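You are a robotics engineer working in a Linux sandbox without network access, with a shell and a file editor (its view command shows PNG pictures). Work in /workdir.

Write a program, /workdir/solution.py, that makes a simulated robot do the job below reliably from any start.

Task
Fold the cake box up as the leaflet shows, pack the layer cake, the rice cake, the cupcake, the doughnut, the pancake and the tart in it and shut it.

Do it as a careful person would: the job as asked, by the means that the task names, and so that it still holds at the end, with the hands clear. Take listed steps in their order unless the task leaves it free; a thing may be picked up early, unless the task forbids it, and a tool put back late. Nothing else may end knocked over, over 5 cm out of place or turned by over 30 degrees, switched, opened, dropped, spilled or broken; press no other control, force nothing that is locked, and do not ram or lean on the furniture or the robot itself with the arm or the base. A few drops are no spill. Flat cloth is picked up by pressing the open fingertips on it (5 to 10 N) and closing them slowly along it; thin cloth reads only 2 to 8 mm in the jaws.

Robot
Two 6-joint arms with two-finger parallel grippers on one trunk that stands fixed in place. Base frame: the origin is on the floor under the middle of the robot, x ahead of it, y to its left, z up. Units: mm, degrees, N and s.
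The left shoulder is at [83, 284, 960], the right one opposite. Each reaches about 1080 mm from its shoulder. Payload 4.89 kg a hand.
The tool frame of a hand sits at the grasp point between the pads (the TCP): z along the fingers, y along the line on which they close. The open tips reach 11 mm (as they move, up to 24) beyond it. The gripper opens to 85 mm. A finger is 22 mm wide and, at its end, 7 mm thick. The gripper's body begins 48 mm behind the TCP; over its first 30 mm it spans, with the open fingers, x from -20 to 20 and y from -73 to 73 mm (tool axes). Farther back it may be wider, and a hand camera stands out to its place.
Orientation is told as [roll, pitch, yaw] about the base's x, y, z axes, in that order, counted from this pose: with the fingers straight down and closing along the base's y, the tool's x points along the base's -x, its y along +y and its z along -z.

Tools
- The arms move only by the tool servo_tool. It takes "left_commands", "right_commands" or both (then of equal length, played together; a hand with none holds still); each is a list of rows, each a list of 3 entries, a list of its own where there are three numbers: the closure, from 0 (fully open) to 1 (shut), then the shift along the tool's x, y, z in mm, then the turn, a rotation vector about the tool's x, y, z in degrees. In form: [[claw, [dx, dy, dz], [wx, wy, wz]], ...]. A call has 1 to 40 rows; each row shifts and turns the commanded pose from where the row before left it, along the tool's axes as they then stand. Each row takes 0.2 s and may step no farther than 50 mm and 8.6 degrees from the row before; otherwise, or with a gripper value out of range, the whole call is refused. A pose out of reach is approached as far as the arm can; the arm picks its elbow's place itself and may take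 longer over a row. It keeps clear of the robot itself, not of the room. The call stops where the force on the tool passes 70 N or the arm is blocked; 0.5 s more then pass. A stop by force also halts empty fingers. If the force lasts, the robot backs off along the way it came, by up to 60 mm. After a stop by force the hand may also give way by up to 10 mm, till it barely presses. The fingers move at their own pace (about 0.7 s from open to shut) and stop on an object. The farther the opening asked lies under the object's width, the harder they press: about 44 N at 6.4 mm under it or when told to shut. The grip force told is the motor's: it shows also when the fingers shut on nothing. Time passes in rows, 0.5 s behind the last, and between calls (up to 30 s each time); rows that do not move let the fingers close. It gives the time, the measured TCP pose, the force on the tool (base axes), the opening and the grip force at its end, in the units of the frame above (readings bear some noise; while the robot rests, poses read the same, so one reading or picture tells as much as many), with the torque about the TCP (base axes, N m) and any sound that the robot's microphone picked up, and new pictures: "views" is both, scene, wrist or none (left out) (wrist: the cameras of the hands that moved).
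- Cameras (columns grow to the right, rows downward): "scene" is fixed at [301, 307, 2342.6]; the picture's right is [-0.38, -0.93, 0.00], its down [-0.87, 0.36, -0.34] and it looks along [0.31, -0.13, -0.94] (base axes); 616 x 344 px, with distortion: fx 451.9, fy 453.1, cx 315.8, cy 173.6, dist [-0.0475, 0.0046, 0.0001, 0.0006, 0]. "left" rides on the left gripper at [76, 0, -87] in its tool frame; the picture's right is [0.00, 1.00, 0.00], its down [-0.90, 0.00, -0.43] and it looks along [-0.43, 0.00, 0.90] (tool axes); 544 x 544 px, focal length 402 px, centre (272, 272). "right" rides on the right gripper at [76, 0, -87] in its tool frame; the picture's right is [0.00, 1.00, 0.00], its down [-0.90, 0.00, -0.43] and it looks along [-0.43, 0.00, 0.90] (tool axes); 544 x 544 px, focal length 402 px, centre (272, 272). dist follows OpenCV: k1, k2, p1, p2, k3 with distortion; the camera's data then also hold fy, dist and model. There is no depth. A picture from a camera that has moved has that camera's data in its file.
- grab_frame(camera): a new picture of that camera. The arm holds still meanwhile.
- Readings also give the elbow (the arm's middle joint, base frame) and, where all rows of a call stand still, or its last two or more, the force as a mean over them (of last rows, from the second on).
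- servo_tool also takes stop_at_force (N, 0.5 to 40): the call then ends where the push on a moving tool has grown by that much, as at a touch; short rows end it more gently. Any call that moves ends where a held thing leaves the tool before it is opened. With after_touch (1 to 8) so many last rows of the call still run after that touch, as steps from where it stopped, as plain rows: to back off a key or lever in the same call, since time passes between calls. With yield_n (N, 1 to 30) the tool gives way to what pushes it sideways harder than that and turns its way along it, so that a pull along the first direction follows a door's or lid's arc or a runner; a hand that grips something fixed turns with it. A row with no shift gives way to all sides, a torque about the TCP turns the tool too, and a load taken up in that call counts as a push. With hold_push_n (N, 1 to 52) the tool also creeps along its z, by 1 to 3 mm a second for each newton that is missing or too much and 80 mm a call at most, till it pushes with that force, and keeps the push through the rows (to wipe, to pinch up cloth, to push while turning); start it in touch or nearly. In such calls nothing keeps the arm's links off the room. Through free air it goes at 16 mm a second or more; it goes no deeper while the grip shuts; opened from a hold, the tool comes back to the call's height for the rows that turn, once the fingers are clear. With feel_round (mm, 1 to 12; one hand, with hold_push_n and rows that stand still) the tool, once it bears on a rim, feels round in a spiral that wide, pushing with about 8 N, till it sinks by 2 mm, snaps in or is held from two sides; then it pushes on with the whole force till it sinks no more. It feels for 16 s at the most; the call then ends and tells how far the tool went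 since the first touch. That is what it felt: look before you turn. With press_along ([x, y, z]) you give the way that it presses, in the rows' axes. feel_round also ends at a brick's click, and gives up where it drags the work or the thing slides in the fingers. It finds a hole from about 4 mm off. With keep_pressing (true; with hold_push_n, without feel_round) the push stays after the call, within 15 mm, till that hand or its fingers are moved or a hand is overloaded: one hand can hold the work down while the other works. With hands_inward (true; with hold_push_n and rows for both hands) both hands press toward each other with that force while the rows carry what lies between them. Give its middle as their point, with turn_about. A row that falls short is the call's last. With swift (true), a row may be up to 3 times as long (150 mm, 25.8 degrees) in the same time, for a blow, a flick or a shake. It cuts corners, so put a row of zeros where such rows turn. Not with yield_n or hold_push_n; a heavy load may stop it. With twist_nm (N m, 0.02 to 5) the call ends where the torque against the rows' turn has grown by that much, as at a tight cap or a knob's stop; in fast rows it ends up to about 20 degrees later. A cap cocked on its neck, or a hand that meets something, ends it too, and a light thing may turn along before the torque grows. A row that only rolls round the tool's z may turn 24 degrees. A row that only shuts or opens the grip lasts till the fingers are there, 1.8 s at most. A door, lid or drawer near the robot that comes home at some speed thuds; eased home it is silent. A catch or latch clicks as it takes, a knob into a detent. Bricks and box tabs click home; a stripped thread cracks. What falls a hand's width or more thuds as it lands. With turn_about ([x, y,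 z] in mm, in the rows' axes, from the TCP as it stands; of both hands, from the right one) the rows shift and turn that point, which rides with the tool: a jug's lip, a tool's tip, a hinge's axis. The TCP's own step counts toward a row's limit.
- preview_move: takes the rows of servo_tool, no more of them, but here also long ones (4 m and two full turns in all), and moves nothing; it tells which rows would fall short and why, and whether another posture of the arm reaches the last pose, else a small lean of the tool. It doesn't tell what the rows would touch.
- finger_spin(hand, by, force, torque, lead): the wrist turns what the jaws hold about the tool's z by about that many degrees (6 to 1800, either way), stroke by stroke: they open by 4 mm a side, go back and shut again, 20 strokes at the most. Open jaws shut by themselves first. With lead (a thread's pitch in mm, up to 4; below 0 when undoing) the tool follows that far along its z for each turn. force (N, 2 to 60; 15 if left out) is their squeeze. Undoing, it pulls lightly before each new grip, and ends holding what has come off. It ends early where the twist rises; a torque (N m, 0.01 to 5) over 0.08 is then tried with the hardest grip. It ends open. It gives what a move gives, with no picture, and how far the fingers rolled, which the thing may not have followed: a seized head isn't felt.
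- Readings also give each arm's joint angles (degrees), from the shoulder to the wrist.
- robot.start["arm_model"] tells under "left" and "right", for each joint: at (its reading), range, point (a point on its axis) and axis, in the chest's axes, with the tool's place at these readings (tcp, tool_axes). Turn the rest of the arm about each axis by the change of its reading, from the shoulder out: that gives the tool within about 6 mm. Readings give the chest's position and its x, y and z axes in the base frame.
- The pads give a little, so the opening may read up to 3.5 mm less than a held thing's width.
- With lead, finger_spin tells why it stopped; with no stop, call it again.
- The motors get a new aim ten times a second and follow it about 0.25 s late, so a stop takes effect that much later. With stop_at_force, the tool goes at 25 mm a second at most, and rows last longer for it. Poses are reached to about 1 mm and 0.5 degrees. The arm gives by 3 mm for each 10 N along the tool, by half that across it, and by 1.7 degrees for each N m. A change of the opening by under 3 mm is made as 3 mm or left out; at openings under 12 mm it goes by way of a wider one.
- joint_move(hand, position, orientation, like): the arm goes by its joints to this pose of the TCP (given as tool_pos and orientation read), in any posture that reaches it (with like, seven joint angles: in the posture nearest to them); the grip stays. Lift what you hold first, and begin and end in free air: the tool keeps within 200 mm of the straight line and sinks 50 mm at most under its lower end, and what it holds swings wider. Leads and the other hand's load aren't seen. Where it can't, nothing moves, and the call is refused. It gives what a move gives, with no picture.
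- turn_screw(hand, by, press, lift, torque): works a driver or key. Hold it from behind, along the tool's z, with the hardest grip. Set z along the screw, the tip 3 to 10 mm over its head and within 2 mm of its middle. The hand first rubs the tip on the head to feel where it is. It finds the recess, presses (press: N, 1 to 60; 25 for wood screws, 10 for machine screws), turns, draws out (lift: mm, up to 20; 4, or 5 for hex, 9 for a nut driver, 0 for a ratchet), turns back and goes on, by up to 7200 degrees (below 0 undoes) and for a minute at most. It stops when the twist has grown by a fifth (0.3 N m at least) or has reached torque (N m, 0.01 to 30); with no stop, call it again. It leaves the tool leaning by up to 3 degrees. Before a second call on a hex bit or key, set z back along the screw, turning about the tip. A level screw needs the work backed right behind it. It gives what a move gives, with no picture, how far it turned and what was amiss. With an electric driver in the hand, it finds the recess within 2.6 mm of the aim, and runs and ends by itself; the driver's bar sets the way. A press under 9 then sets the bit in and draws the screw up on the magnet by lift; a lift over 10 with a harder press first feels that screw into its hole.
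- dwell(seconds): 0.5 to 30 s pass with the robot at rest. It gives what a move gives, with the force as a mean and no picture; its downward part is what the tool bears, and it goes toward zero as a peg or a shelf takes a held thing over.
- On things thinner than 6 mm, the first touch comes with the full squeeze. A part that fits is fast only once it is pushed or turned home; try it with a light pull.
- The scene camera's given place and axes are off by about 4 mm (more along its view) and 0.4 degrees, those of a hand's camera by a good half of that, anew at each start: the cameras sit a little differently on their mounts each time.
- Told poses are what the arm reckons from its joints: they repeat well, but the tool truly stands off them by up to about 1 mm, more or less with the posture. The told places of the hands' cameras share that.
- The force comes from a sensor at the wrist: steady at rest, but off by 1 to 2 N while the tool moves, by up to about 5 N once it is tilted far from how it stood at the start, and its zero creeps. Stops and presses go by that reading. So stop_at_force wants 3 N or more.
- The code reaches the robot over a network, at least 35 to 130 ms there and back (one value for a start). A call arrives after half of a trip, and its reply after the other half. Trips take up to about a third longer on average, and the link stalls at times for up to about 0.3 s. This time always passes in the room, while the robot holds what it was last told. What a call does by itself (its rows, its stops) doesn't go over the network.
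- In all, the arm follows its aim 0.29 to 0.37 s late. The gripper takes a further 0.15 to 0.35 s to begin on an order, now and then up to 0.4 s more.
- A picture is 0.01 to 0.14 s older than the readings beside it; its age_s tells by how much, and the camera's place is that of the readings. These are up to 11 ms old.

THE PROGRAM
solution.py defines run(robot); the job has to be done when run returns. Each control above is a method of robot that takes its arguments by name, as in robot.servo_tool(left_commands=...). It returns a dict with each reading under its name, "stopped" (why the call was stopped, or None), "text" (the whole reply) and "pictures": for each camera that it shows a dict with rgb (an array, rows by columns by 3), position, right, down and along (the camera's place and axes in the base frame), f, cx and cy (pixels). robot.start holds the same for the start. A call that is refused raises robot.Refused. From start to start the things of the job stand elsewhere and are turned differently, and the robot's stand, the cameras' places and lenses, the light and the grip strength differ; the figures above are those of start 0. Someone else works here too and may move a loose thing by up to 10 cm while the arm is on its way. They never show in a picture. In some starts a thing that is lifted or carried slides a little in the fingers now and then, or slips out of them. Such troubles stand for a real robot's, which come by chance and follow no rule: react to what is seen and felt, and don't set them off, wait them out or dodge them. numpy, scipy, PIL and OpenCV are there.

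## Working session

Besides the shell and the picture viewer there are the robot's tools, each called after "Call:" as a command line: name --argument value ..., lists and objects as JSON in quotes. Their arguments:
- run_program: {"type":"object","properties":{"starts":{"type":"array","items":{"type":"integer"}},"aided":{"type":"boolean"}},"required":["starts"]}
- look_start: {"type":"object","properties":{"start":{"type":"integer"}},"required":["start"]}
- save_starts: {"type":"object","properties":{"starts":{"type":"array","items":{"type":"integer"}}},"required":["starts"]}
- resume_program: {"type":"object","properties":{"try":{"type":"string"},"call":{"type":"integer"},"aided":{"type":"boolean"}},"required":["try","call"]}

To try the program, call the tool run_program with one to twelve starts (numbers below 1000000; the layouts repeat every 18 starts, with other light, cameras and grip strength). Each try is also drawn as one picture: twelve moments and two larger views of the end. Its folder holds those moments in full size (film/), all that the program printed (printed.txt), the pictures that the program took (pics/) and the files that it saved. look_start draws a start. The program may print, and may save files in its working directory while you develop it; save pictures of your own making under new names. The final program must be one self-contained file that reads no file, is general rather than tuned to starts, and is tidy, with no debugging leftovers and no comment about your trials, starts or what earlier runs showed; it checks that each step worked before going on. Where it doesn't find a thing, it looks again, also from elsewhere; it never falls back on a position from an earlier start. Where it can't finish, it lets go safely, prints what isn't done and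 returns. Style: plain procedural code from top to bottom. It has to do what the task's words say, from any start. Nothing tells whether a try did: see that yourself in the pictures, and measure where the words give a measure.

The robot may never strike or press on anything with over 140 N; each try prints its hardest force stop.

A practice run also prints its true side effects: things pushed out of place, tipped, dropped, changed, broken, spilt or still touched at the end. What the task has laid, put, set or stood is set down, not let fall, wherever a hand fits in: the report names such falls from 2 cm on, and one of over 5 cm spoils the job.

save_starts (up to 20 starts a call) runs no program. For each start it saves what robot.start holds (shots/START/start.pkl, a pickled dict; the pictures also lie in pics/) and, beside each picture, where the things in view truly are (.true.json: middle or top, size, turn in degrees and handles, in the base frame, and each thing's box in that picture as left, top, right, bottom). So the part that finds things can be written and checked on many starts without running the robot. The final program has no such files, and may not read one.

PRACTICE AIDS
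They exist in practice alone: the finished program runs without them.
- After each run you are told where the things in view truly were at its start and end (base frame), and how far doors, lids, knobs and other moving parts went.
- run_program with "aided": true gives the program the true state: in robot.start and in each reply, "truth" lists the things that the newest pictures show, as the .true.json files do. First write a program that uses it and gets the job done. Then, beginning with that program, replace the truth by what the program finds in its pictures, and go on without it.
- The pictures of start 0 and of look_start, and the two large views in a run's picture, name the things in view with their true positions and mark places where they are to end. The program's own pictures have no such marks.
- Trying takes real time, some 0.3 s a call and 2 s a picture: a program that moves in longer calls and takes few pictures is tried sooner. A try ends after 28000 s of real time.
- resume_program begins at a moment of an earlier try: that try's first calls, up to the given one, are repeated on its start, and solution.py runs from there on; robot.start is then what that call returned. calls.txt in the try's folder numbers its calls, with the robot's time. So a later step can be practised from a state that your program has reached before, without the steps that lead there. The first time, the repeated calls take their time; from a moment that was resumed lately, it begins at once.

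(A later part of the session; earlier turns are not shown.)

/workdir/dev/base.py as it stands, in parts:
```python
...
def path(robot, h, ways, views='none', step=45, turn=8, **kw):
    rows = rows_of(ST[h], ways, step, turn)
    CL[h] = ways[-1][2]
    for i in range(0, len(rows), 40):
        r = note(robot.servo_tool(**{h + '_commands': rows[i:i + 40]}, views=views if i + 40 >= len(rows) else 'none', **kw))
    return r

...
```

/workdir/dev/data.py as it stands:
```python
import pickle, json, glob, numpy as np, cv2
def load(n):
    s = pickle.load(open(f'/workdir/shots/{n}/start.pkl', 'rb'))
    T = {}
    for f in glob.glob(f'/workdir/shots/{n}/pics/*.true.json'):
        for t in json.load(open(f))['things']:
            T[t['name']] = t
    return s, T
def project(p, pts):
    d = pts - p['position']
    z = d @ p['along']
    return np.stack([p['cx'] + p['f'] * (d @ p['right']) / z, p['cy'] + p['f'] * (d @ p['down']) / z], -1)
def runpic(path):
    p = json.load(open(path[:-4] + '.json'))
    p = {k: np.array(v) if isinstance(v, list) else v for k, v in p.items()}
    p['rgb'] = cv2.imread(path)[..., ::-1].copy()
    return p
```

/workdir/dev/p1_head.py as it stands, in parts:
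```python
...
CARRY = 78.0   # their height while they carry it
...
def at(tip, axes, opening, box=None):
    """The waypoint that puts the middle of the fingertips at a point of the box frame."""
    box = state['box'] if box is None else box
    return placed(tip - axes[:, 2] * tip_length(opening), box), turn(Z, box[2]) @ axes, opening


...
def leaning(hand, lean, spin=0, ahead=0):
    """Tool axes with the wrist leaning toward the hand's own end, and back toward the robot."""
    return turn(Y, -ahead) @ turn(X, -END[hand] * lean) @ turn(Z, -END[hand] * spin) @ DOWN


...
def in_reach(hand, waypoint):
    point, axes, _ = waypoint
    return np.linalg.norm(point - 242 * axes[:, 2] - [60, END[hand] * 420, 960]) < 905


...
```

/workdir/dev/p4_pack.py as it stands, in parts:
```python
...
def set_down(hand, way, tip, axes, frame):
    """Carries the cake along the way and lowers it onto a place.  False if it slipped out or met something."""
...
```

View /workdir/view_montage.png

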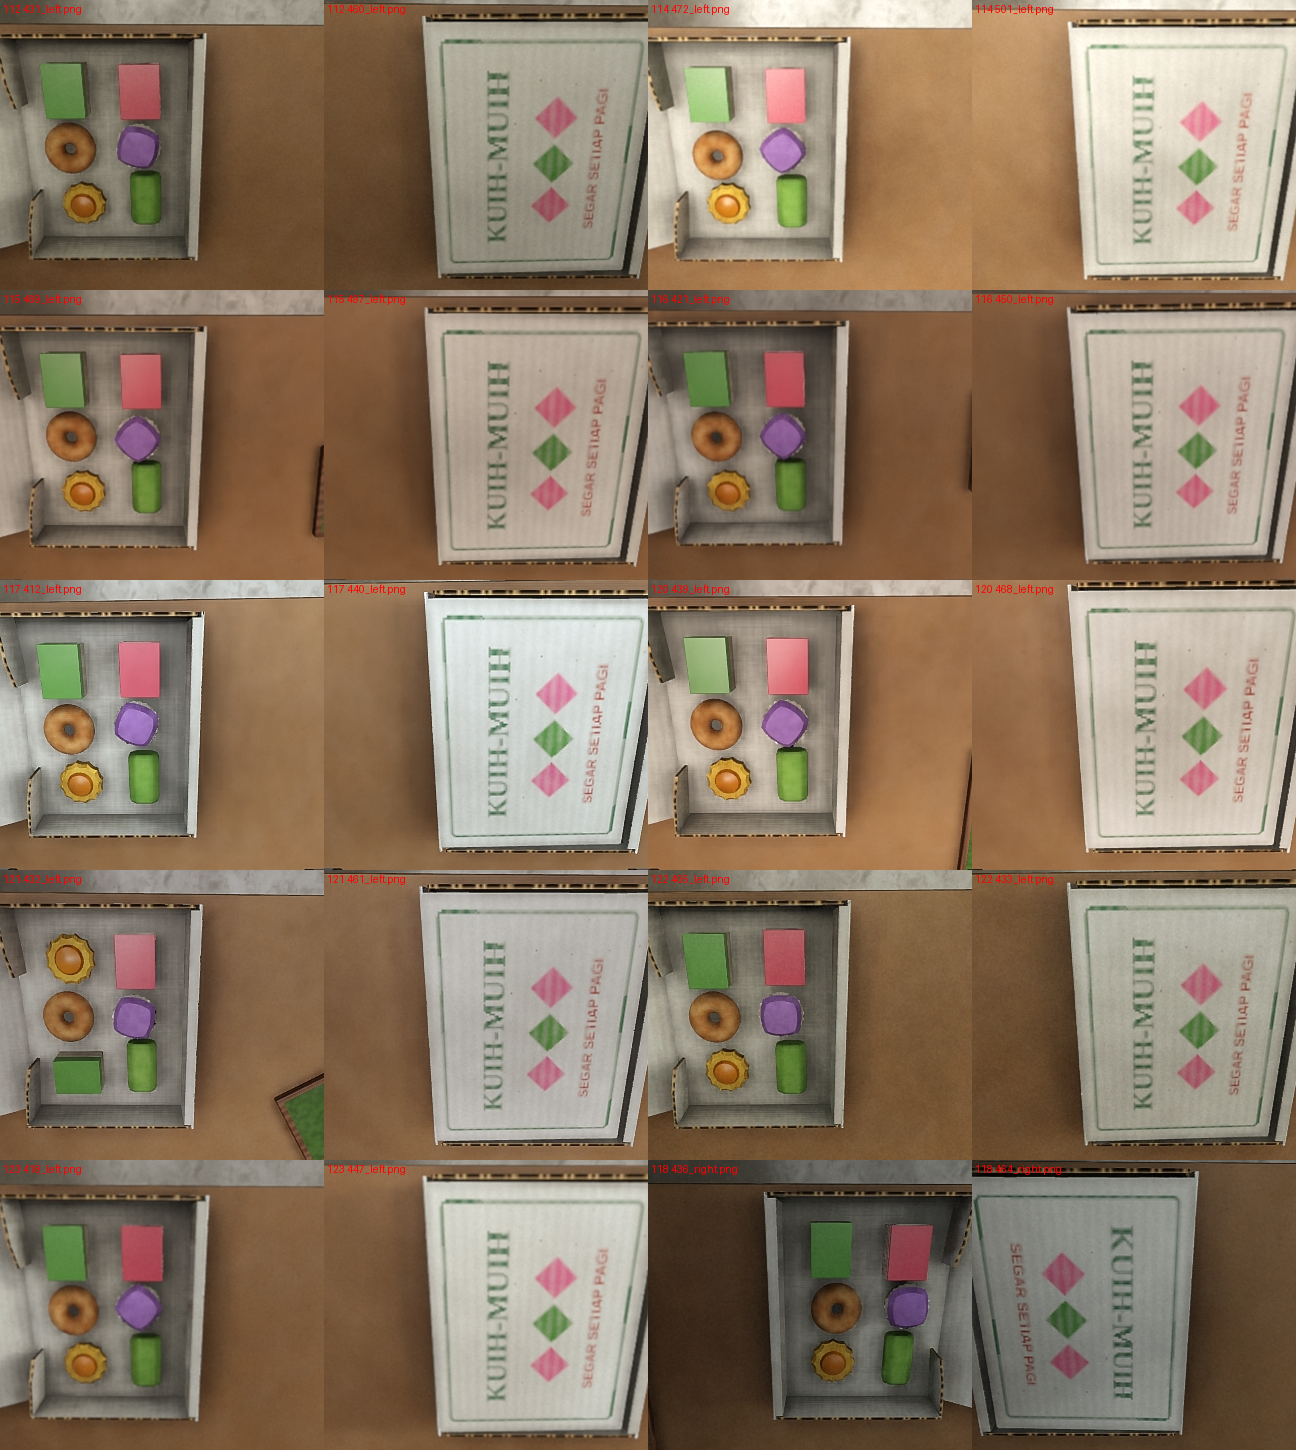

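View /workdir/runs/070_start114/film.png

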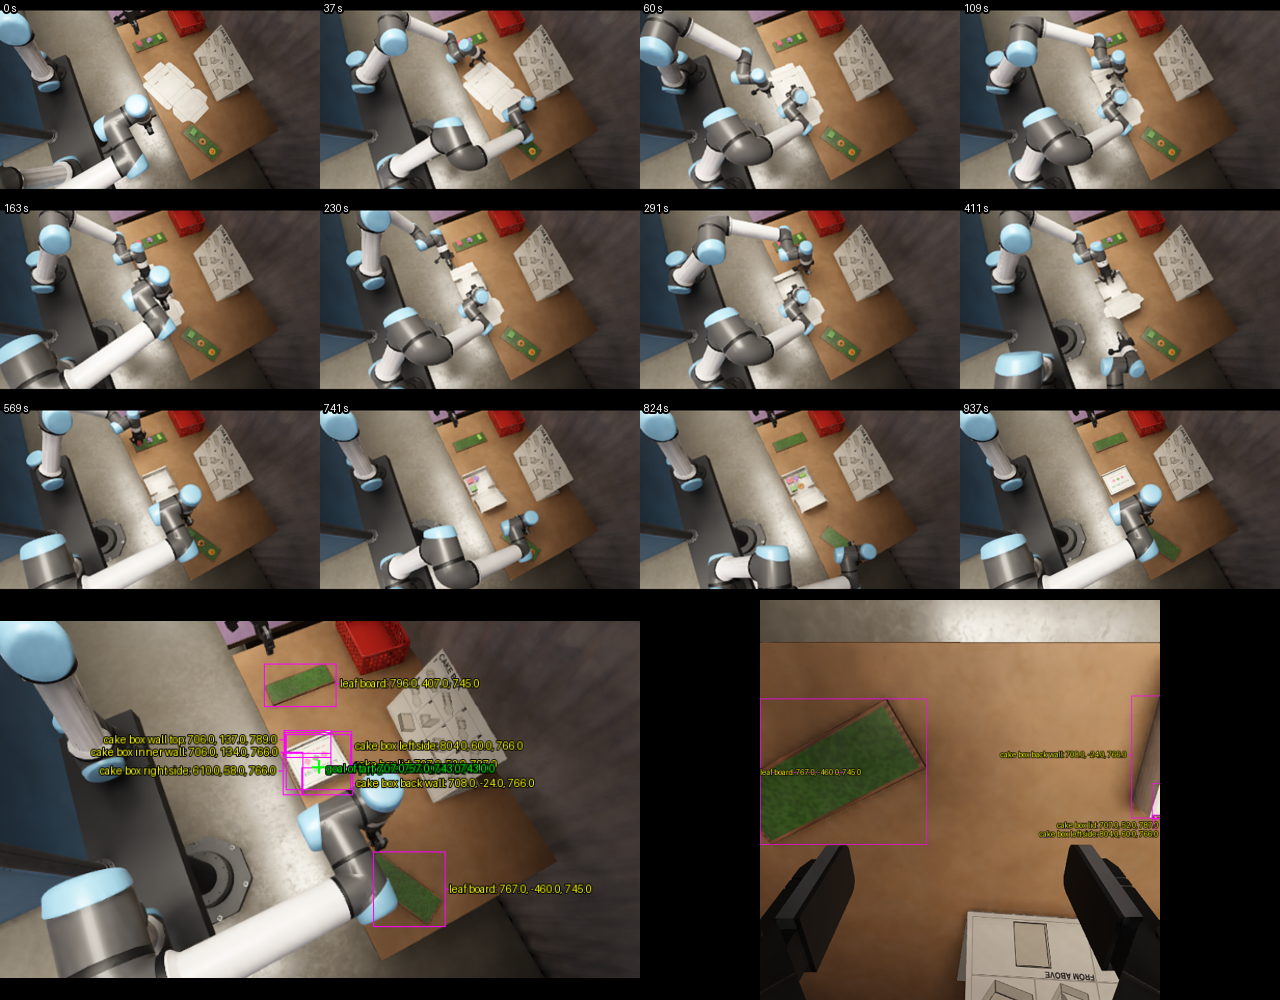

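```bash
cd /workdir && head -5 runs/070_start114/calls.txt | cut -c1-250; sed -n 300,312p runs/070_start114/calls.txt | cut -c1-250; for d in runs/065_start* runs/070_start*; do echo $d thud=$(grep -ci thud $d/calls.txt) left=$(grep -ci "left the tool" $d/calls.txt) pics=$(ls $d/pics/*.png | wc -l); done
```

```text
1 1.9 s servo_tool
2 2.0 s grab_frame
3 2.0 s grab_frame
4 3.6 s dwell
5 7.1 s servo_tool
300 673.2 s servo_tool
301 674.2 s dwell
302 675.3 s dwell
303 678.0 s servo_tool
304 680.3 s servo_tool
305 681.9 s servo_tool
306 683.4 s servo_tool
307 683.5 s grab_frame
308 685.4 s servo_tool
309 685.4 s grab_frame
310 685.5 s grab_frame
311 687.9 s servo_tool
312 690.4 s servo_tool
runs/065_start100 thud=0 left=0 pics=77
runs/065_start101 thud=0 left=0 pics=79
runs/065_start102 thud=0 left=0 pics=81
runs/065_start103 thud=0 left=0 pics=81
runs/065_start104 thud=0 left=0 pics=75
runs/065_start105 thud=0 left=0 pics=102
runs/065_start106 thud=0 left=0 pics=79
runs/065_start107 thud=0 left=0 pics=110
runs/065_start108 thud=0 left=0 pics=78
runs/065_start109 thud=0 left=0 pics=75
runs/065_start110 thud=0 left=0 pics=79
runs/065_start111 thud=0 left=0 pics=79
runs/070_start112 thud=0 left=0 pics=76
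runs/070_start113 thud=0 left=0 pics=98
runs/070_start114 thud=0 left=0 pics=85
runs/070_start115 thud=0 left=0 pics=78
runs/070_start116 thud=0 left=0 pics=75
runs/070_start117 thud=0 left=0 pics=75
runs/070_start118 thud=0 left=0 pics=75
runs/070_start119 thud=0 left=0 pics=83
runs/070_start120 thud=0 left=0 pics=83
runs/070_start121 thud=0 left=0 pics=82
runs/070_start122 thud=0 left=0 pics=75
runs/070_start123 thud=0 left=0 pics=75
```

```bash
cd /workdir && cat > dev/strip.py <<'EOF'
import sys, glob, os
from PIL import Image, ImageDraw
d, first = sys.argv[1], int(sys.argv[2])
last = int(sys.argv[3]) if len(sys.argv) > 3 else 10**6
pics = sorted((p for p in glob.glob(d + '/pics/*.png') if 'scene' not in p), key=lambda p: int(os.path.basename(p).split('_')[0]))
pics = [p for p in pics if first <= int(os.path.basename(p).split('_')[0]) <= last]
cols, s = 10, 170
W = Image.new('RGB', (s * cols, s * ((len(pics) + cols - 1) // cols)))
for i, p in enumerate(pics):
    im = Image.open(p).convert('RGB').crop((62, 30, 482, 450)).resize((s, s))
    ImageDraw.Draw(im).text((3, 3), os.path.basename(p)[:-4], fill=(255, 255, 0))
    W.paste(im, (s * (i % cols), s * (i // cols)))
W.save(sys.argv[4] if len(sys.argv) > 4 else 'view_strip.png')
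EOF
python3 dev/strip.py runs/065_start107 235 600 view_strip_a.png; python3 dev/strip.py runs/065_start105 235 600 view_strip_b.png
```

```text
(no output)
```

View /workdir/view_strip_a.png

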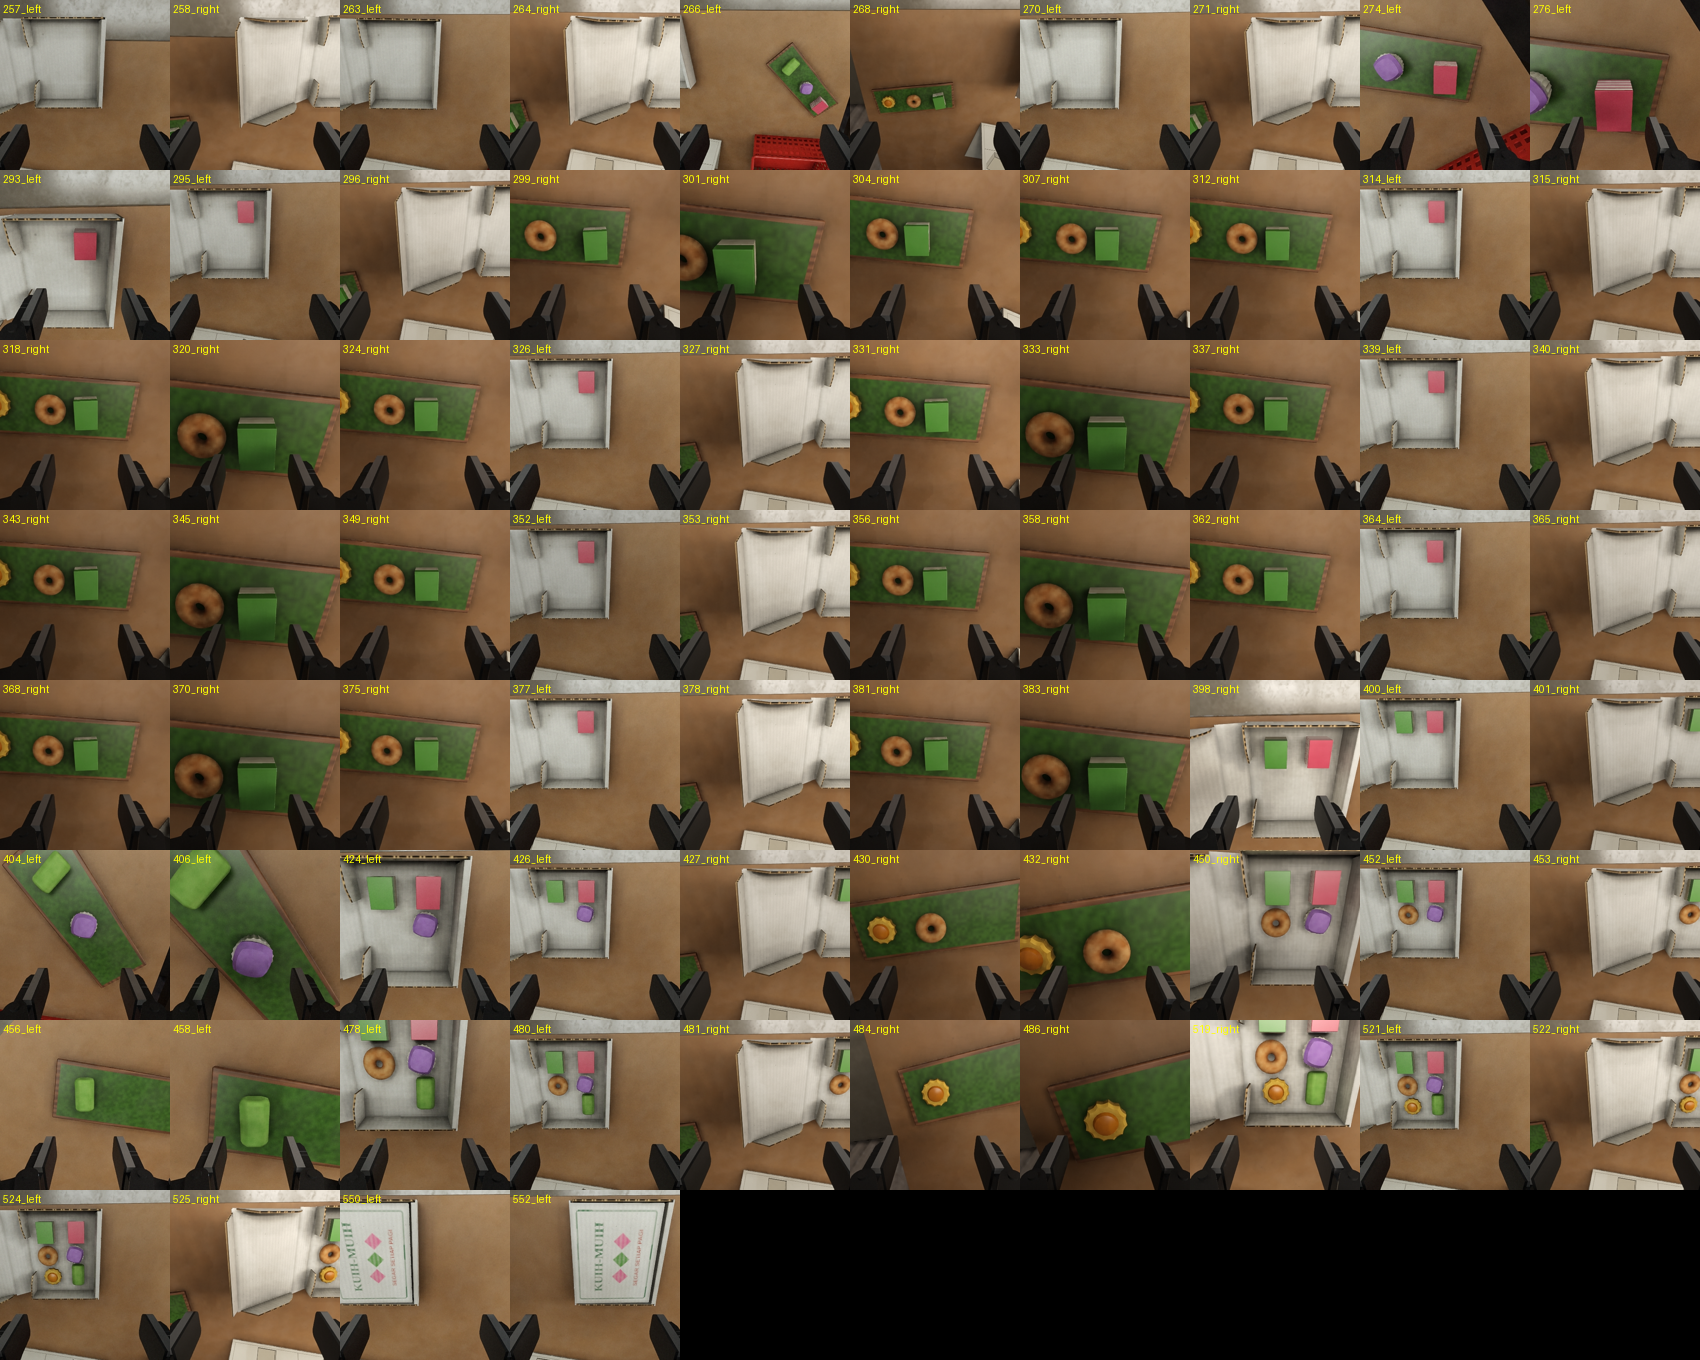

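View /workdir/view_strip_b.png

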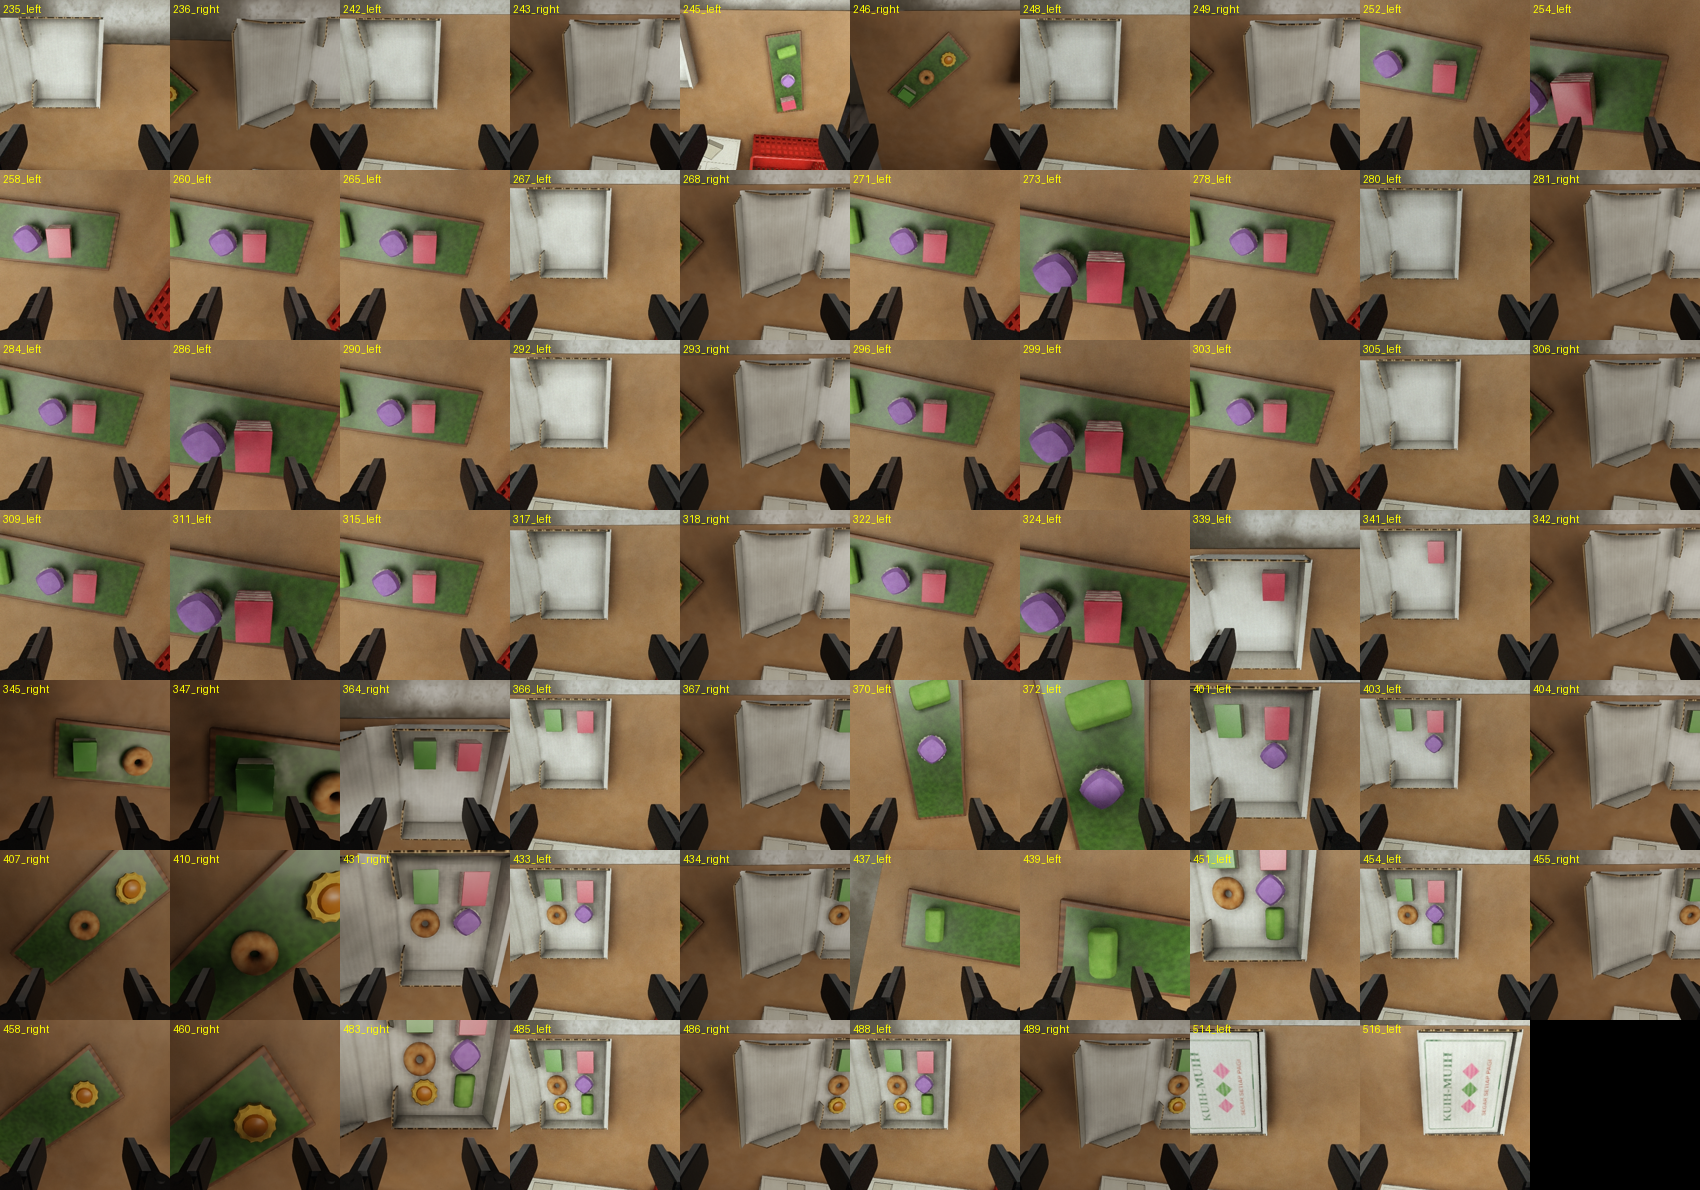

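```bash
cd /workdir; python3 dev/strip.py runs/070_start113 0 600 view_strip_a.png; python3 dev/strip.py runs/070_start114 235 600 view_strip_b.png
```

```text
(no output)
```

View /workdir/view_strip_a.png

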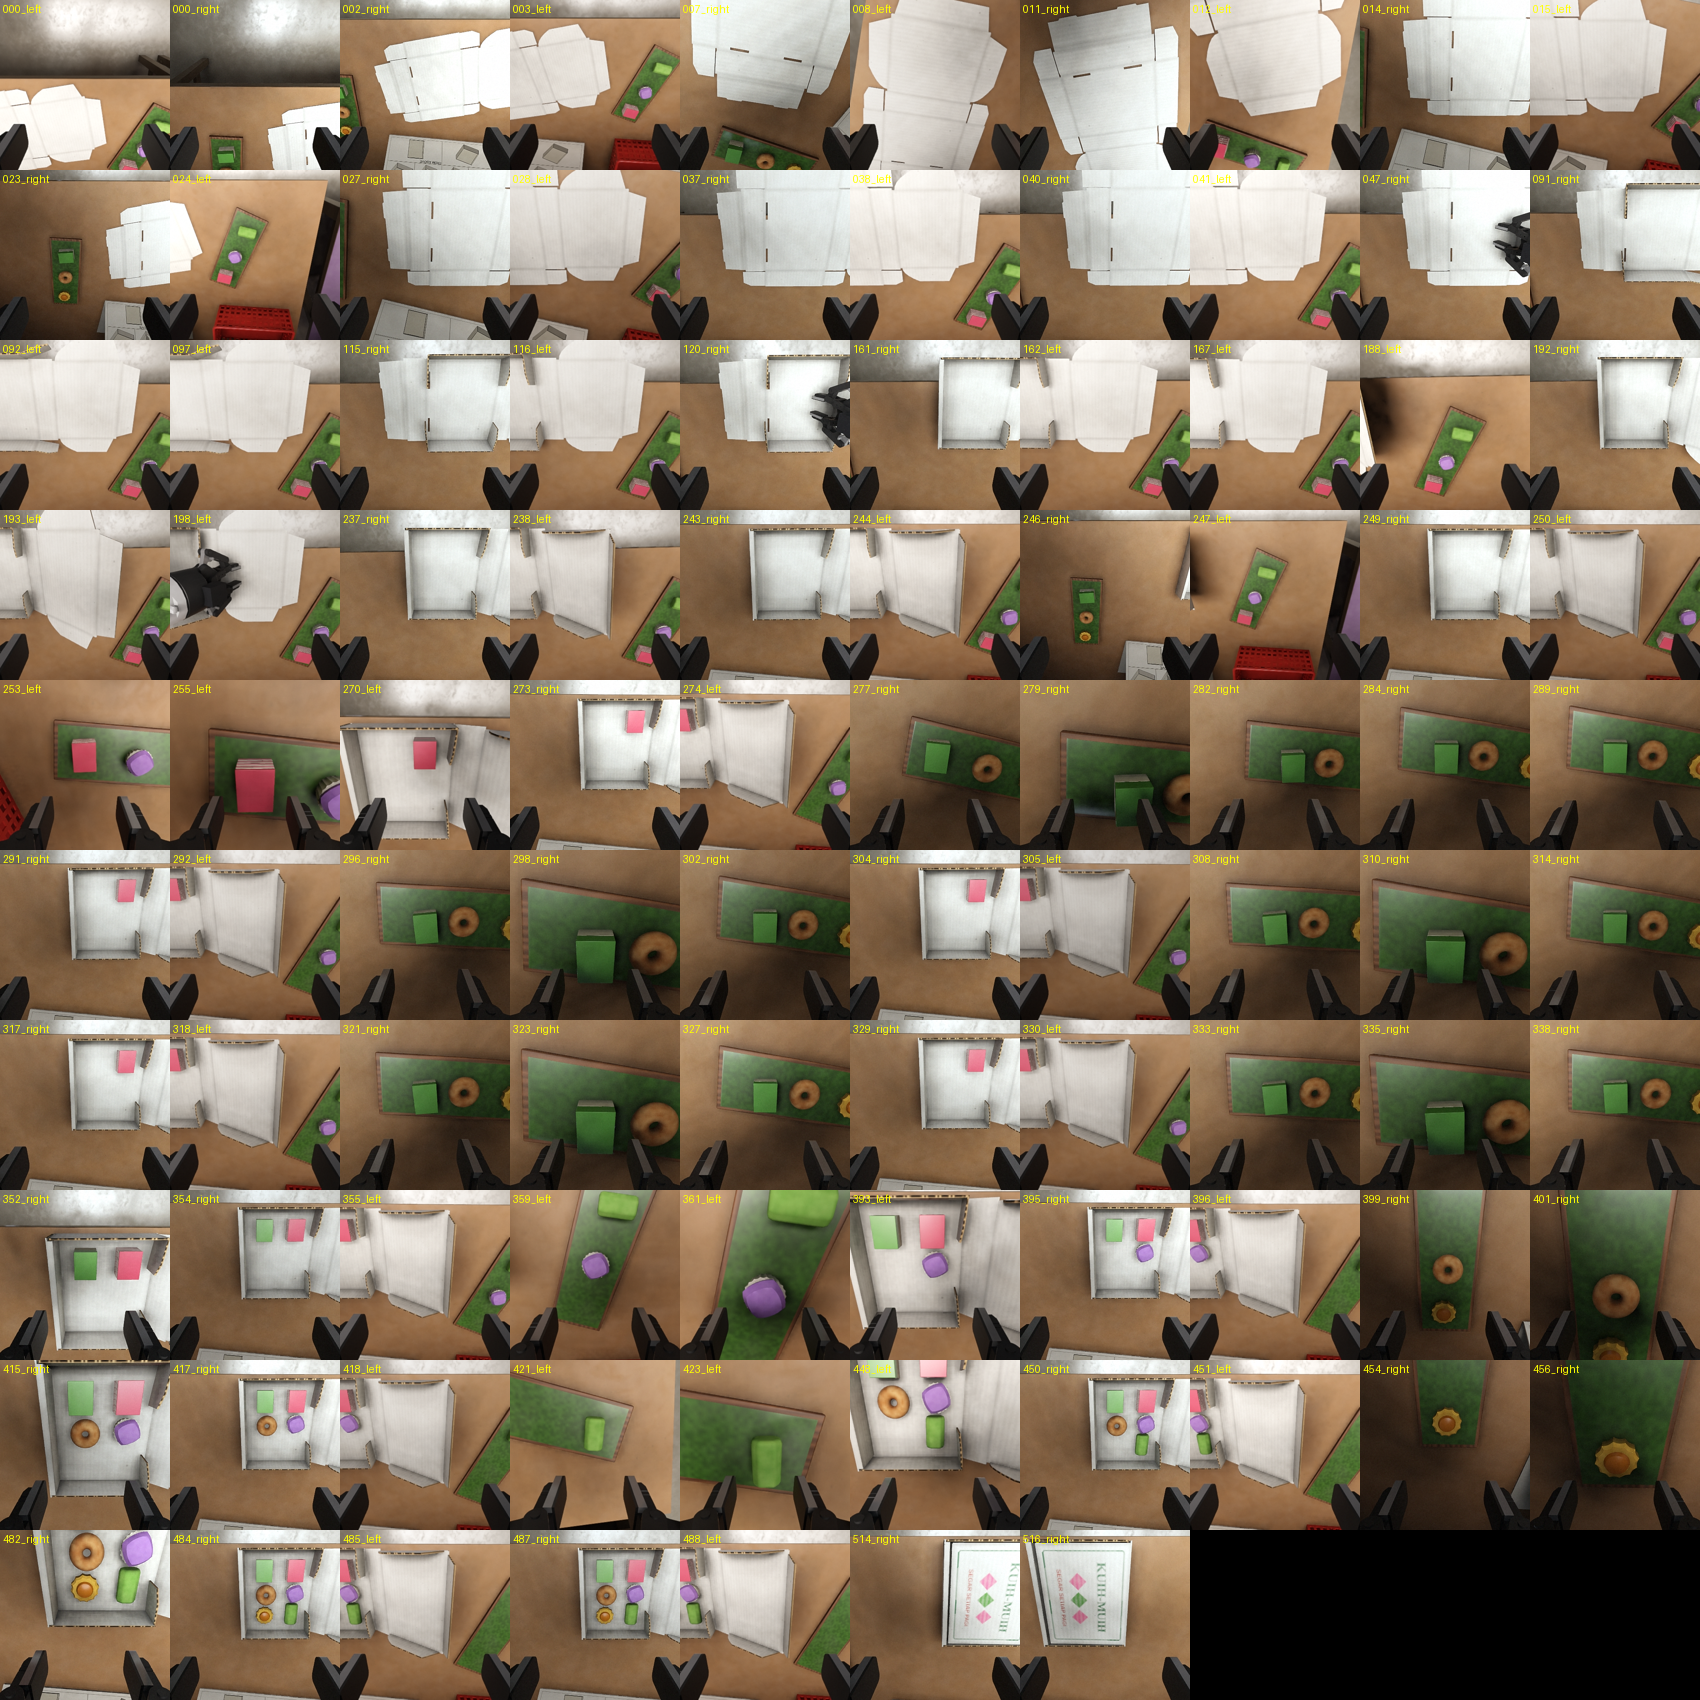

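View /workdir/view_strip_b.png

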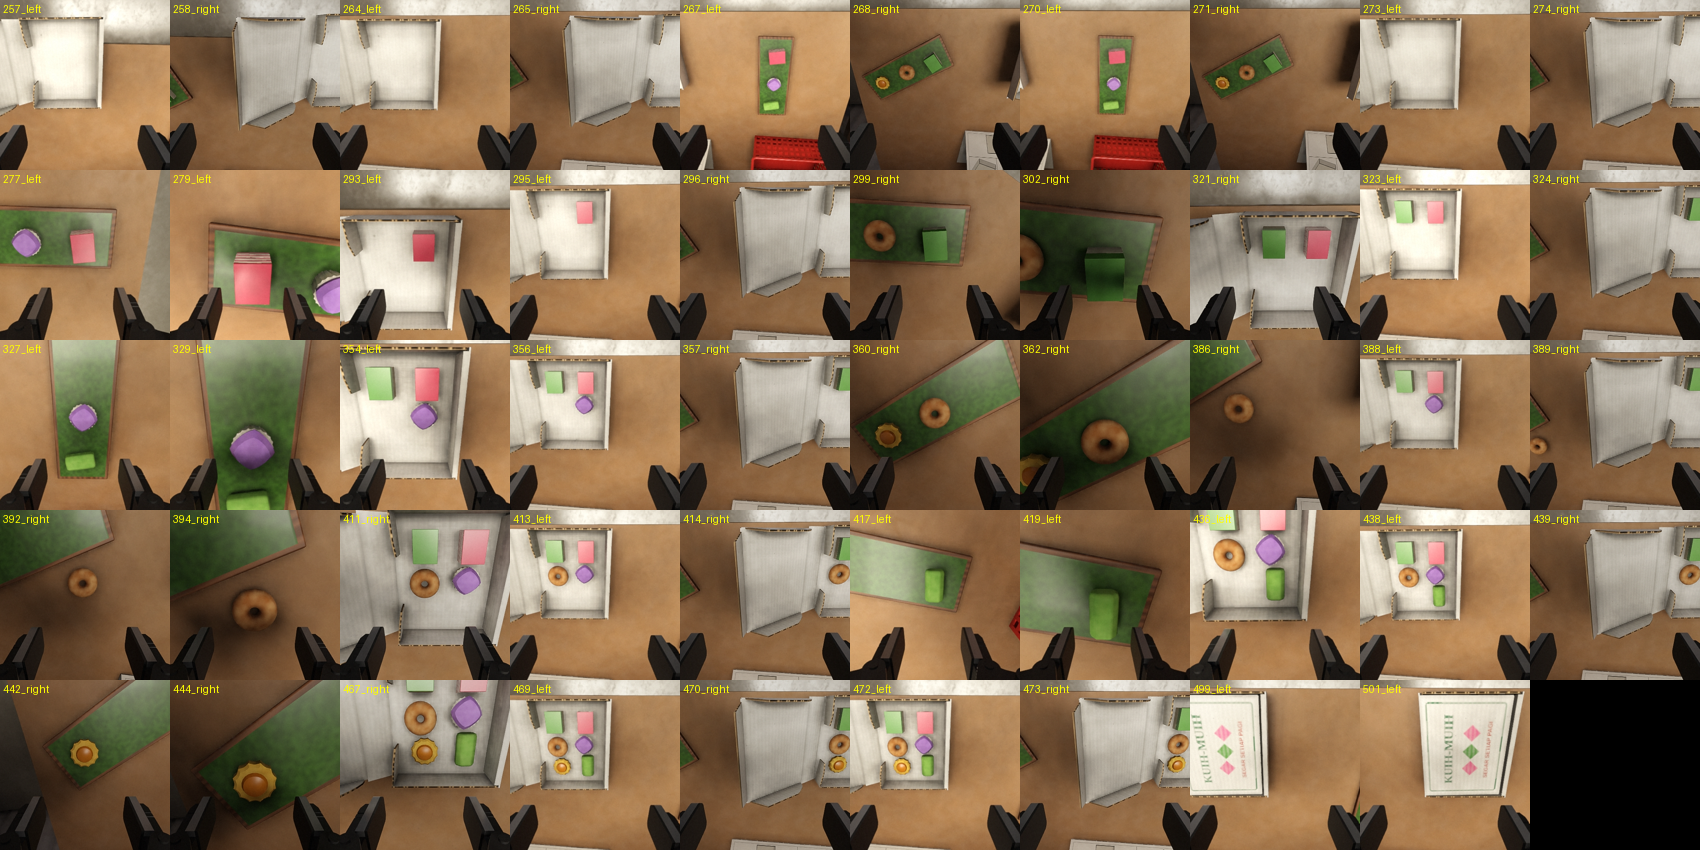

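```bash
cd /workdir && cat dev/mk.sh; cat dev/debug.py; cat dev/res.py; cat dev/t_reach.py | head -50; cat dev/lg.sh; grep -n "DEBUG" dev/p*.py
```

```text
#!/bin/bash
# mk.sh [extra files...] : builds solution.py from the parts; without extras the lines tagged DEBUG are left out
cd /workdir
if [ $# -eq 0 ]; then cat dev/p[0-9]_*.py | grep -v '# DEBUG$' > solution.py; else cat dev/p[0-9]_*.py "$@" > solution.py; fi
(cd /tmp; python3 -c "exec(open(\"/workdir/solution.py\").read())") && wc -l solution.py


# ======== development aids ========
import pickle, traceback
np.set_printoptions(precision=1, suppress=True, linewidth=200)
TR = {}
LOG = open('log.txt', 'w')
FULL = open('trace.txt', 'w')
_note = note
def note(reply):
    for t in reply.get('truth') or []:
        TR[t['name'].replace('cake box ', '')] = t
    state['last'] = reply
    for l in reply['text'].split('\n'):
        if not l.startswith(('stopped in row', 'left_', 'right_', 'clock', 'chest', 'left joints', 'right joints', 'taken', 'stops so far')) or (l.startswith('stopped') and 'as was asked' not in l and 'left the tool' not in l):
            print('   !', l[:200], file=FULL)
    _note(reply)
    if state['box'] is not None and 'clock' in reply and asked:
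        who = [f.name for f in traceback.extract_stack()[-7:-1] if f.name not in ('g', 'move', 'go', 'run', 'resumed')][-2:]
        print(state['calls'], reply['clock'], '/'.join(w[:10] for w in who), true_box(), *['%s%s%s g%.1f/%.1f' % (h, tip_of(h), force_on(h), gap[h], squeeze[h]) for h in 'FL'], angles(), file=LOG, flush=True)
    return reply

def true_box():
    b = TR.get('cake box')
    return np.array([b['centre'][0], b['centre'][1] * state['side'], (state['side'] * b['yaw'] + 90) % 180 - 90], float) if b else np.zeros(3)

def angles():
    sh = lambda n: ''.join(w[0] for w in n.split()[2:])
    return ' '.join('%s=%.0f' % (sh(t['name']), t['now']) for t in sorted(state['last'].get('truth') or [], key=lambda t: t['name']) if 'now' in t and abs(t['now']) > 1.5)

QUIET = set()
def traced(name, text=None, grab=None):
    f = globals()[name]
    def g(*a, **k):
        r = f(*a, **k)
        if grab and TR:
            note(state['robot'].grab_frame(camera=grab))
        print('%s #%d' % (name[:9], state['calls']), text(r, *a, **k) if text else '', file=FULL, flush=True)
        return r
    globals()[name] = g

def staged(name):
    f = globals()[name]
    def g(*a, **k):
        r = f(*a, **k)
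        print('STATE after', name, 'call', state['calls'], 't', state['last'].get('clock'), repr(dict(side=state['side'], edge=round(float(state['edge'] or 0), 1), box=np.round(state['box'], 1).tolist(), mount={k: np.round(v, 2).tolist() for k, v in mount.items()}, table={k: np.round(v).tolist() for k, v in table_colour.items()})), file=open('states.txt', 'a'))
        return r
    globals()[name] = g

VIEWS = []
_look = look
def look(hand):
    v = _look(hand)
    VIEWS.append(dict({k: x for k, x in v.items() if k not in ('rgb', 'clear')}, rgb=state['last']['pictures'][arm(hand)]['rgb'], gap=gap[hand], side=state['side'], truth=dict(TR), box=state['box'], mount=dict(mount), table=dict(table_colour), by=[f.name for f in traceback.extract_stack()[-7:-1] if f.name != 'g']))
    return v

_fit = fit_box
def fit_box(*a, **k):
    r = _fit(*a, **k)
    state['share'] = r[1]
    state['fit'] = r[0]
    return r

class Counted:
    def __init__(self, robot): self.robot = robot; state['calls'] = 0
    def __getattr__(self, name):
        f = getattr(self.robot, name)
        if not callable(f) or name == 'Refused': return f
        def g(**k):
            state['calls'] += 1
            return f(**k)
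        return g

traced('calibrate', lambda r: '%s %.2f L%s R%s' % (state['box'] - true_box(), state['share'], mount['left'], mount['right']))
traced('feel_table_edge', lambda r: '%.1f' % state['edge'])
traced('locate', lambda r, stage: '%s %s err%s %.2f %s' % (stage, state['box'], state['box'] - true_box(), state['share'], angles() if stage != 'tray' or not state.get('tray') else '', ) + str(state.update(tray=stage == 'tray') or ''))
traced('hold', lambda r, h, *a: '%s shift%s %.2f' % (h, state['fit'] - state['box'], state['share']))
traced('pry_up', lambda r, h, hinge, *a: 'miss%s low%.1f' % (r[0] - hinge, r[1]))
traced('bore', lambda r, *a: '%.1f %s' % (r, angles()))
traced('press_tabs_home', lambda r: angles())
traced('pinch_front', lambda r: '%.1f %s %s' % (gap['F'], force_on('F'), angles()))
def cake_err(r, name):
    t = TR.get(name)
    if r is None or not t: return str(r)
    return '%s err%s yaw%.0f' % (r, r[:2] - np.array(t['centre'][:2]) * [1, state['side']], (r[2] - state['side'] * t['yaw'] + 90) % 180 - 90)
_spot = spot_cake
def spot_cake(views, name, xs, ys, **k):
    r = _spot(views, name, xs, ys, **k)
    if len(xs) <= 261 and xs[1] - xs[0] < 1.5: print('  seen', name[:5], cake_err(r, name), '%.2f' % state['score'], file=FULL)
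    state['spot'] = r
    return r
traced('pick', lambda r, hand, name, *a: '%s %s %s gap%.1f sq%.1f' % (name, hand, r and (r[0][0], r[1][0][2].round(1)), gap[hand], squeeze[hand]))
traced('pack_cake', lambda r, name, *a: '%s true%s' % (name, name in TR and (in_box(np.array(TR[name]['centre']) * [1, state['side'], 1]) - [*state['packed'][-1][:2], 0], TR[name]['tilt'], TR[name]['yaw'])))
traced('holding', lambda r, hand, *a: '%s sq%.1f gap%.1f' % (r, squeeze[hand], gap[hand]))
_like = likeness
def likeness(view, points, kind):
    r = _like(view, points, kind)
    if kind == 'card': print('card', r.mean(), file=FULL)
    return r
traced('set_down', lambda r, hand, *a: '%s %s' % (r, tip_of(hand)))
traced('lid_is_shut', lambda r: '%s %s %s' % (r, state['lid'], angles()))
traced('tip_lid_over', lambda r: angles())
traced('tuck_flap', lambda r: angles())
traced('withdraw', lambda r: angles())
for name in ('slide_blank', 'fold_sides_and_ears', 'lock_front', 'crease_wings_and_flap', 'raise_lid', 'push_onto_table', 'pack_cakes'):
    if name in globals(): staged(name)

def restore(robot, d, calls=0):
    state['calls'] = calls
    state.update(robot=robot, side=d['side'], edge=d['edge'], box=np.array(d['box']))
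    mount.update({k: np.array(v) for k, v in d['mount'].items()})
    table_colour.update({k: np.array(v, np.float32) for k, v in d['table'].items()})
    take_stock(robot.dwell(seconds=0.5))

_run = run
def run(robot):
    try:
        (resumed if 'resumed' in globals() else _run)(Counted(robot))
    except Stuck as e:
        print('STUCK', e, [f.name for f in traceback.extract_tb(e.__traceback__) if f.name != 'g'][2:], angles(), tip_of('F'), tip_of('L'))
    finally:
        pickle.dump(VIEWS, open('views.pkl', 'wb'))

def resumed(robot):
    restore(robot, {'side': -1, 'edge': 599.2, 'box': [642.3, -46.5, 0.2], 'mount': {'left': [-1.64, 1.83, -1.39, 0.36, 0.13, 0.11], 'right': [1.63, -0.44, 0.86, 0.1, 0.13, 0.26]}, 'table': {'left': [108.0, 75.0, 44.0], 'right': [96.0, 64.0, 36.0]}}, 117)
    state['pinned'] = ('L', state['box'][:2] - pose['L'][0][:2])
    asked['L'] = 30
    aim['L'] = (pose['L'][0] - 14 * Z, pose['L'][1])
    print('go on', may_go_on({'F': 1}, arm('L'), 'the force on the tool passed its limit'), force['L'], tip_of('L'))
    press_tabs_home()
    go('F', *[here('F', opening=40)] * 4, here('F', 100 * Z, 40))
    print(state['heard'], angles())
import sys; sys.path.insert(0,'dev')
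from data import load
exec(open('dev/p1_head.py').read())
for n in range(18):
    s,T=load(n); side=1 if abs(T['cake box']['yaw'])<90 else -1
    out=[]
    for name,(l,w,h,g) in CAKES.items():
        t=T[name]; c=np.array(t['centre'],float)*[1,side,1]; yaw=(side*t['yaw']+90)%180-90
        hand='L' if c[1]>0 else 'F'
        rad=np.degrees(np.arctan2(c[1]-END[hand]*420,c[0]-60))
        def d(yaw,a):
            ax=turn(Z,yaw)@turn(Y,-a)@DOWN
            return max(np.linalg.norm(np.array([c[0],c[1],z])-264*ax[:,2]-[60,END[hand]*420,960]) for z in (760,825))
        if l==w: yaw=rad
        a=next((a for a in (0,10,20,30,40) if d(yaw,a)<905),None)
        a2=next((a for a in (0,10,20,30,40) if d((yaw)%180-90,a)<905),None)
        out.append('%s%s(%.0f,%.0f)y%.0f d%.0f a%s%s'%(name[:3],hand,c[0],c[1],yaw,d(0,0),a,'' if a==0 or l==w else '/%s'%a2))
    print(n,side,' '.join(o for o in out if not o.endswith('a0')))
#!/bin/bash
# lg.sh run from to
cut -c1-220 /workdir/runs/$1*/log.txt | sed 's/  */ /g; s/\[ /[/g; s/\. / /g; s/\.\]/]/g' | awk -v a=$2 -v b=$3 '$1>=a && $1<=b'
dev/p2_vision.py:236:    state['score'] = best[0]  # DEBUG
dev/p4_pack.py:238:    state['lid'] = (height, match(height))  # DEBUG
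```

```bash
cd /workdir && cat > dev/t_reach2.py <<'EOF'
import sys; sys.path.insert(0,'dev')
from data import load
exec(open('dev/p1_head.py').read())
for n in range(18):
    s,T=load(n); side=1 if abs(T['cake box']['yaw'])<90 else -1
    out=[]
    for name in ('layer cake','rice cake','pancake'):
        t=T[name]; c=np.array(t['centre'],float)*[1,side,1]; yaw=side*t['yaw']
        hand='L' if c[1]>0 else 'F'
        def lean(yaw, c=c):
            fr=np.array([c[0],c[1],(yaw+90)%180-90])
            return next((a for a in (0,10,20,30,40) if in_reach(hand, at(CARRY*Z, leaning(hand,0,0,a),0,fr))),None)
        nb = np.array(T['doughnut' if name=='rice cake' else 'cupcake']['centre'],float)*[1,side,1]
        m = c + (nb-c)*0.39
        out.append('%s%s(%4.0f,%4.0f) w%s l%s | moved l%s'%(name[:3],hand,c[0],c[1],lean(yaw),lean(yaw+90),lean(yaw+90,m)))
    print(n,side,'   '.join(out))
EOF
python3 dev/t_reach2.py
echo; for d in runs/05[4689]_start* runs/06[23]_start*; do n=$(grep -c "^set_down.* False" $d/trace.txt); p=$(grep -c "^pick .* None" $d/trace.txt); th=$(grep -ci thud $d/trace.txt); [ "$n$p$th" != "000" ] && echo $d setdownFalse=$n pickNone=$p thud=$th $(grep "^pick .* None" $d/trace.txt | awk '{print $3}' | tr '\n' ' '); done; ls -d runs/05[4689]_start* runs/06[23]_start* | wc -l
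```

```text
0 1 layL( 879, 631) w0 l0 | moved l0   ricF( 758,-331) w0 l0 | moved l0   panL( 782, 491) w0 l0 | moved l0
1 -1 layF( 862,-413) w0 l0 | moved l0   ricL( 798, 318) w0 l0 | moved l0   panF( 722,-510) w0 l0 | moved l0
2 -1 layF( 810,-428) w0 l0 | moved l0   ricL( 746, 427) w0 l0 | moved l0   panF( 927,-552) w0 l0 | moved l0
3 -1 layF( 772,-440) w0 l0 | moved l0   ricL( 963, 575) w10 l10 | moved l0   panF( 885,-312) w0 l0 | moved l0
4 -1 layF( 756,-562) w0 l0 | moved l0   ricL( 827, 518) w0 l0 | moved l0   panF( 858,-426) w0 l0 | moved l0
5 1 layL( 885, 280) w0 l0 | moved l0   ricF( 805,-437) w0 l0 | moved l0   panL( 733, 357) w0 l0 | moved l0
6 -1 layF( 711,-414) w0 l0 | moved l0   ricL( 755, 373) w0 l0 | moved l0   panF( 881,-401) w0 l0 | moved l0
7 -1 layF( 757,-322) w0 l0 | moved l0   ricL( 911, 385) w0 l0 | moved l0   panF( 752,-493) w0 l0 | moved l0
8 -1 layF( 799,-515) w0 l0 | moved l0   ricL( 879, 502) w0 l0 | moved l0   panF( 807,-345) w0 l0 | moved l0
9 -1 layF( 928,-481) w0 l0 | moved l0   ricL( 860, 359) w0 l0 | moved l0   panF( 775,-405) w0 l0 | moved l0
10 1 layL( 949, 456) w0 l0 | moved l0   ricF( 774,-281) w0 l0 | moved l0   panL( 806, 548) w0 l0 | moved l0
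11 1 layL( 748, 389) w0 l0 | moved l0   ricF( 804,-566) w0 l0 | moved l0   panL( 889, 294) w0 l0 | moved l0
12 -1 layF( 779,-330) w0 l0 | moved l0   ricL( 744, 498) w0 l0 | moved l0   panF( 950,-330) w0 l0 | moved l0
13 -1 layF( 727,-442) w0 l0 | moved l0   ricL(1038, 536) w40 l30 | moved l20   panF( 808,-292) w0 l0 | moved l0
14 -1 layF( 751,-419) w0 l0 | moved l0   ricL( 829, 448) w0 l0 | moved l0   panF( 862,-548) w0 l0 | moved l0
15 -1 layF( 873,-461) w0 l0 | moved l0   ricL( 837, 469) w0 l0 | moved l0   panF( 703,-442) w0 l0 | moved l0
16 1 layL( 873, 411) w0 l0 | moved l0   ricF( 876,-476) w0 l0 | moved l0   panL( 925, 573) w0 l0 | moved l0
17 -1 layF( 880,-560) w0 l0 | moved l0   ricL( 865, 367) w0 l0 | moved l0   panF( 746,-455) w0 l0 | moved l0

runs/054_start19 setdownFalse=0 pickNone=1 thud=0 rice
runs/054_start21 setdownFalse=1 pickNone=1 thud=0 layer
runs/054_start23 setdownFalse=0 pickNone=1 thud=0 doughnut
runs/059_start71 setdownFalse=1 pickNone=7 thud=0 tart tart tart tart tart tart tart
runs/062_start77 setdownFalse=1 pickNone=0 thud=0
64
```

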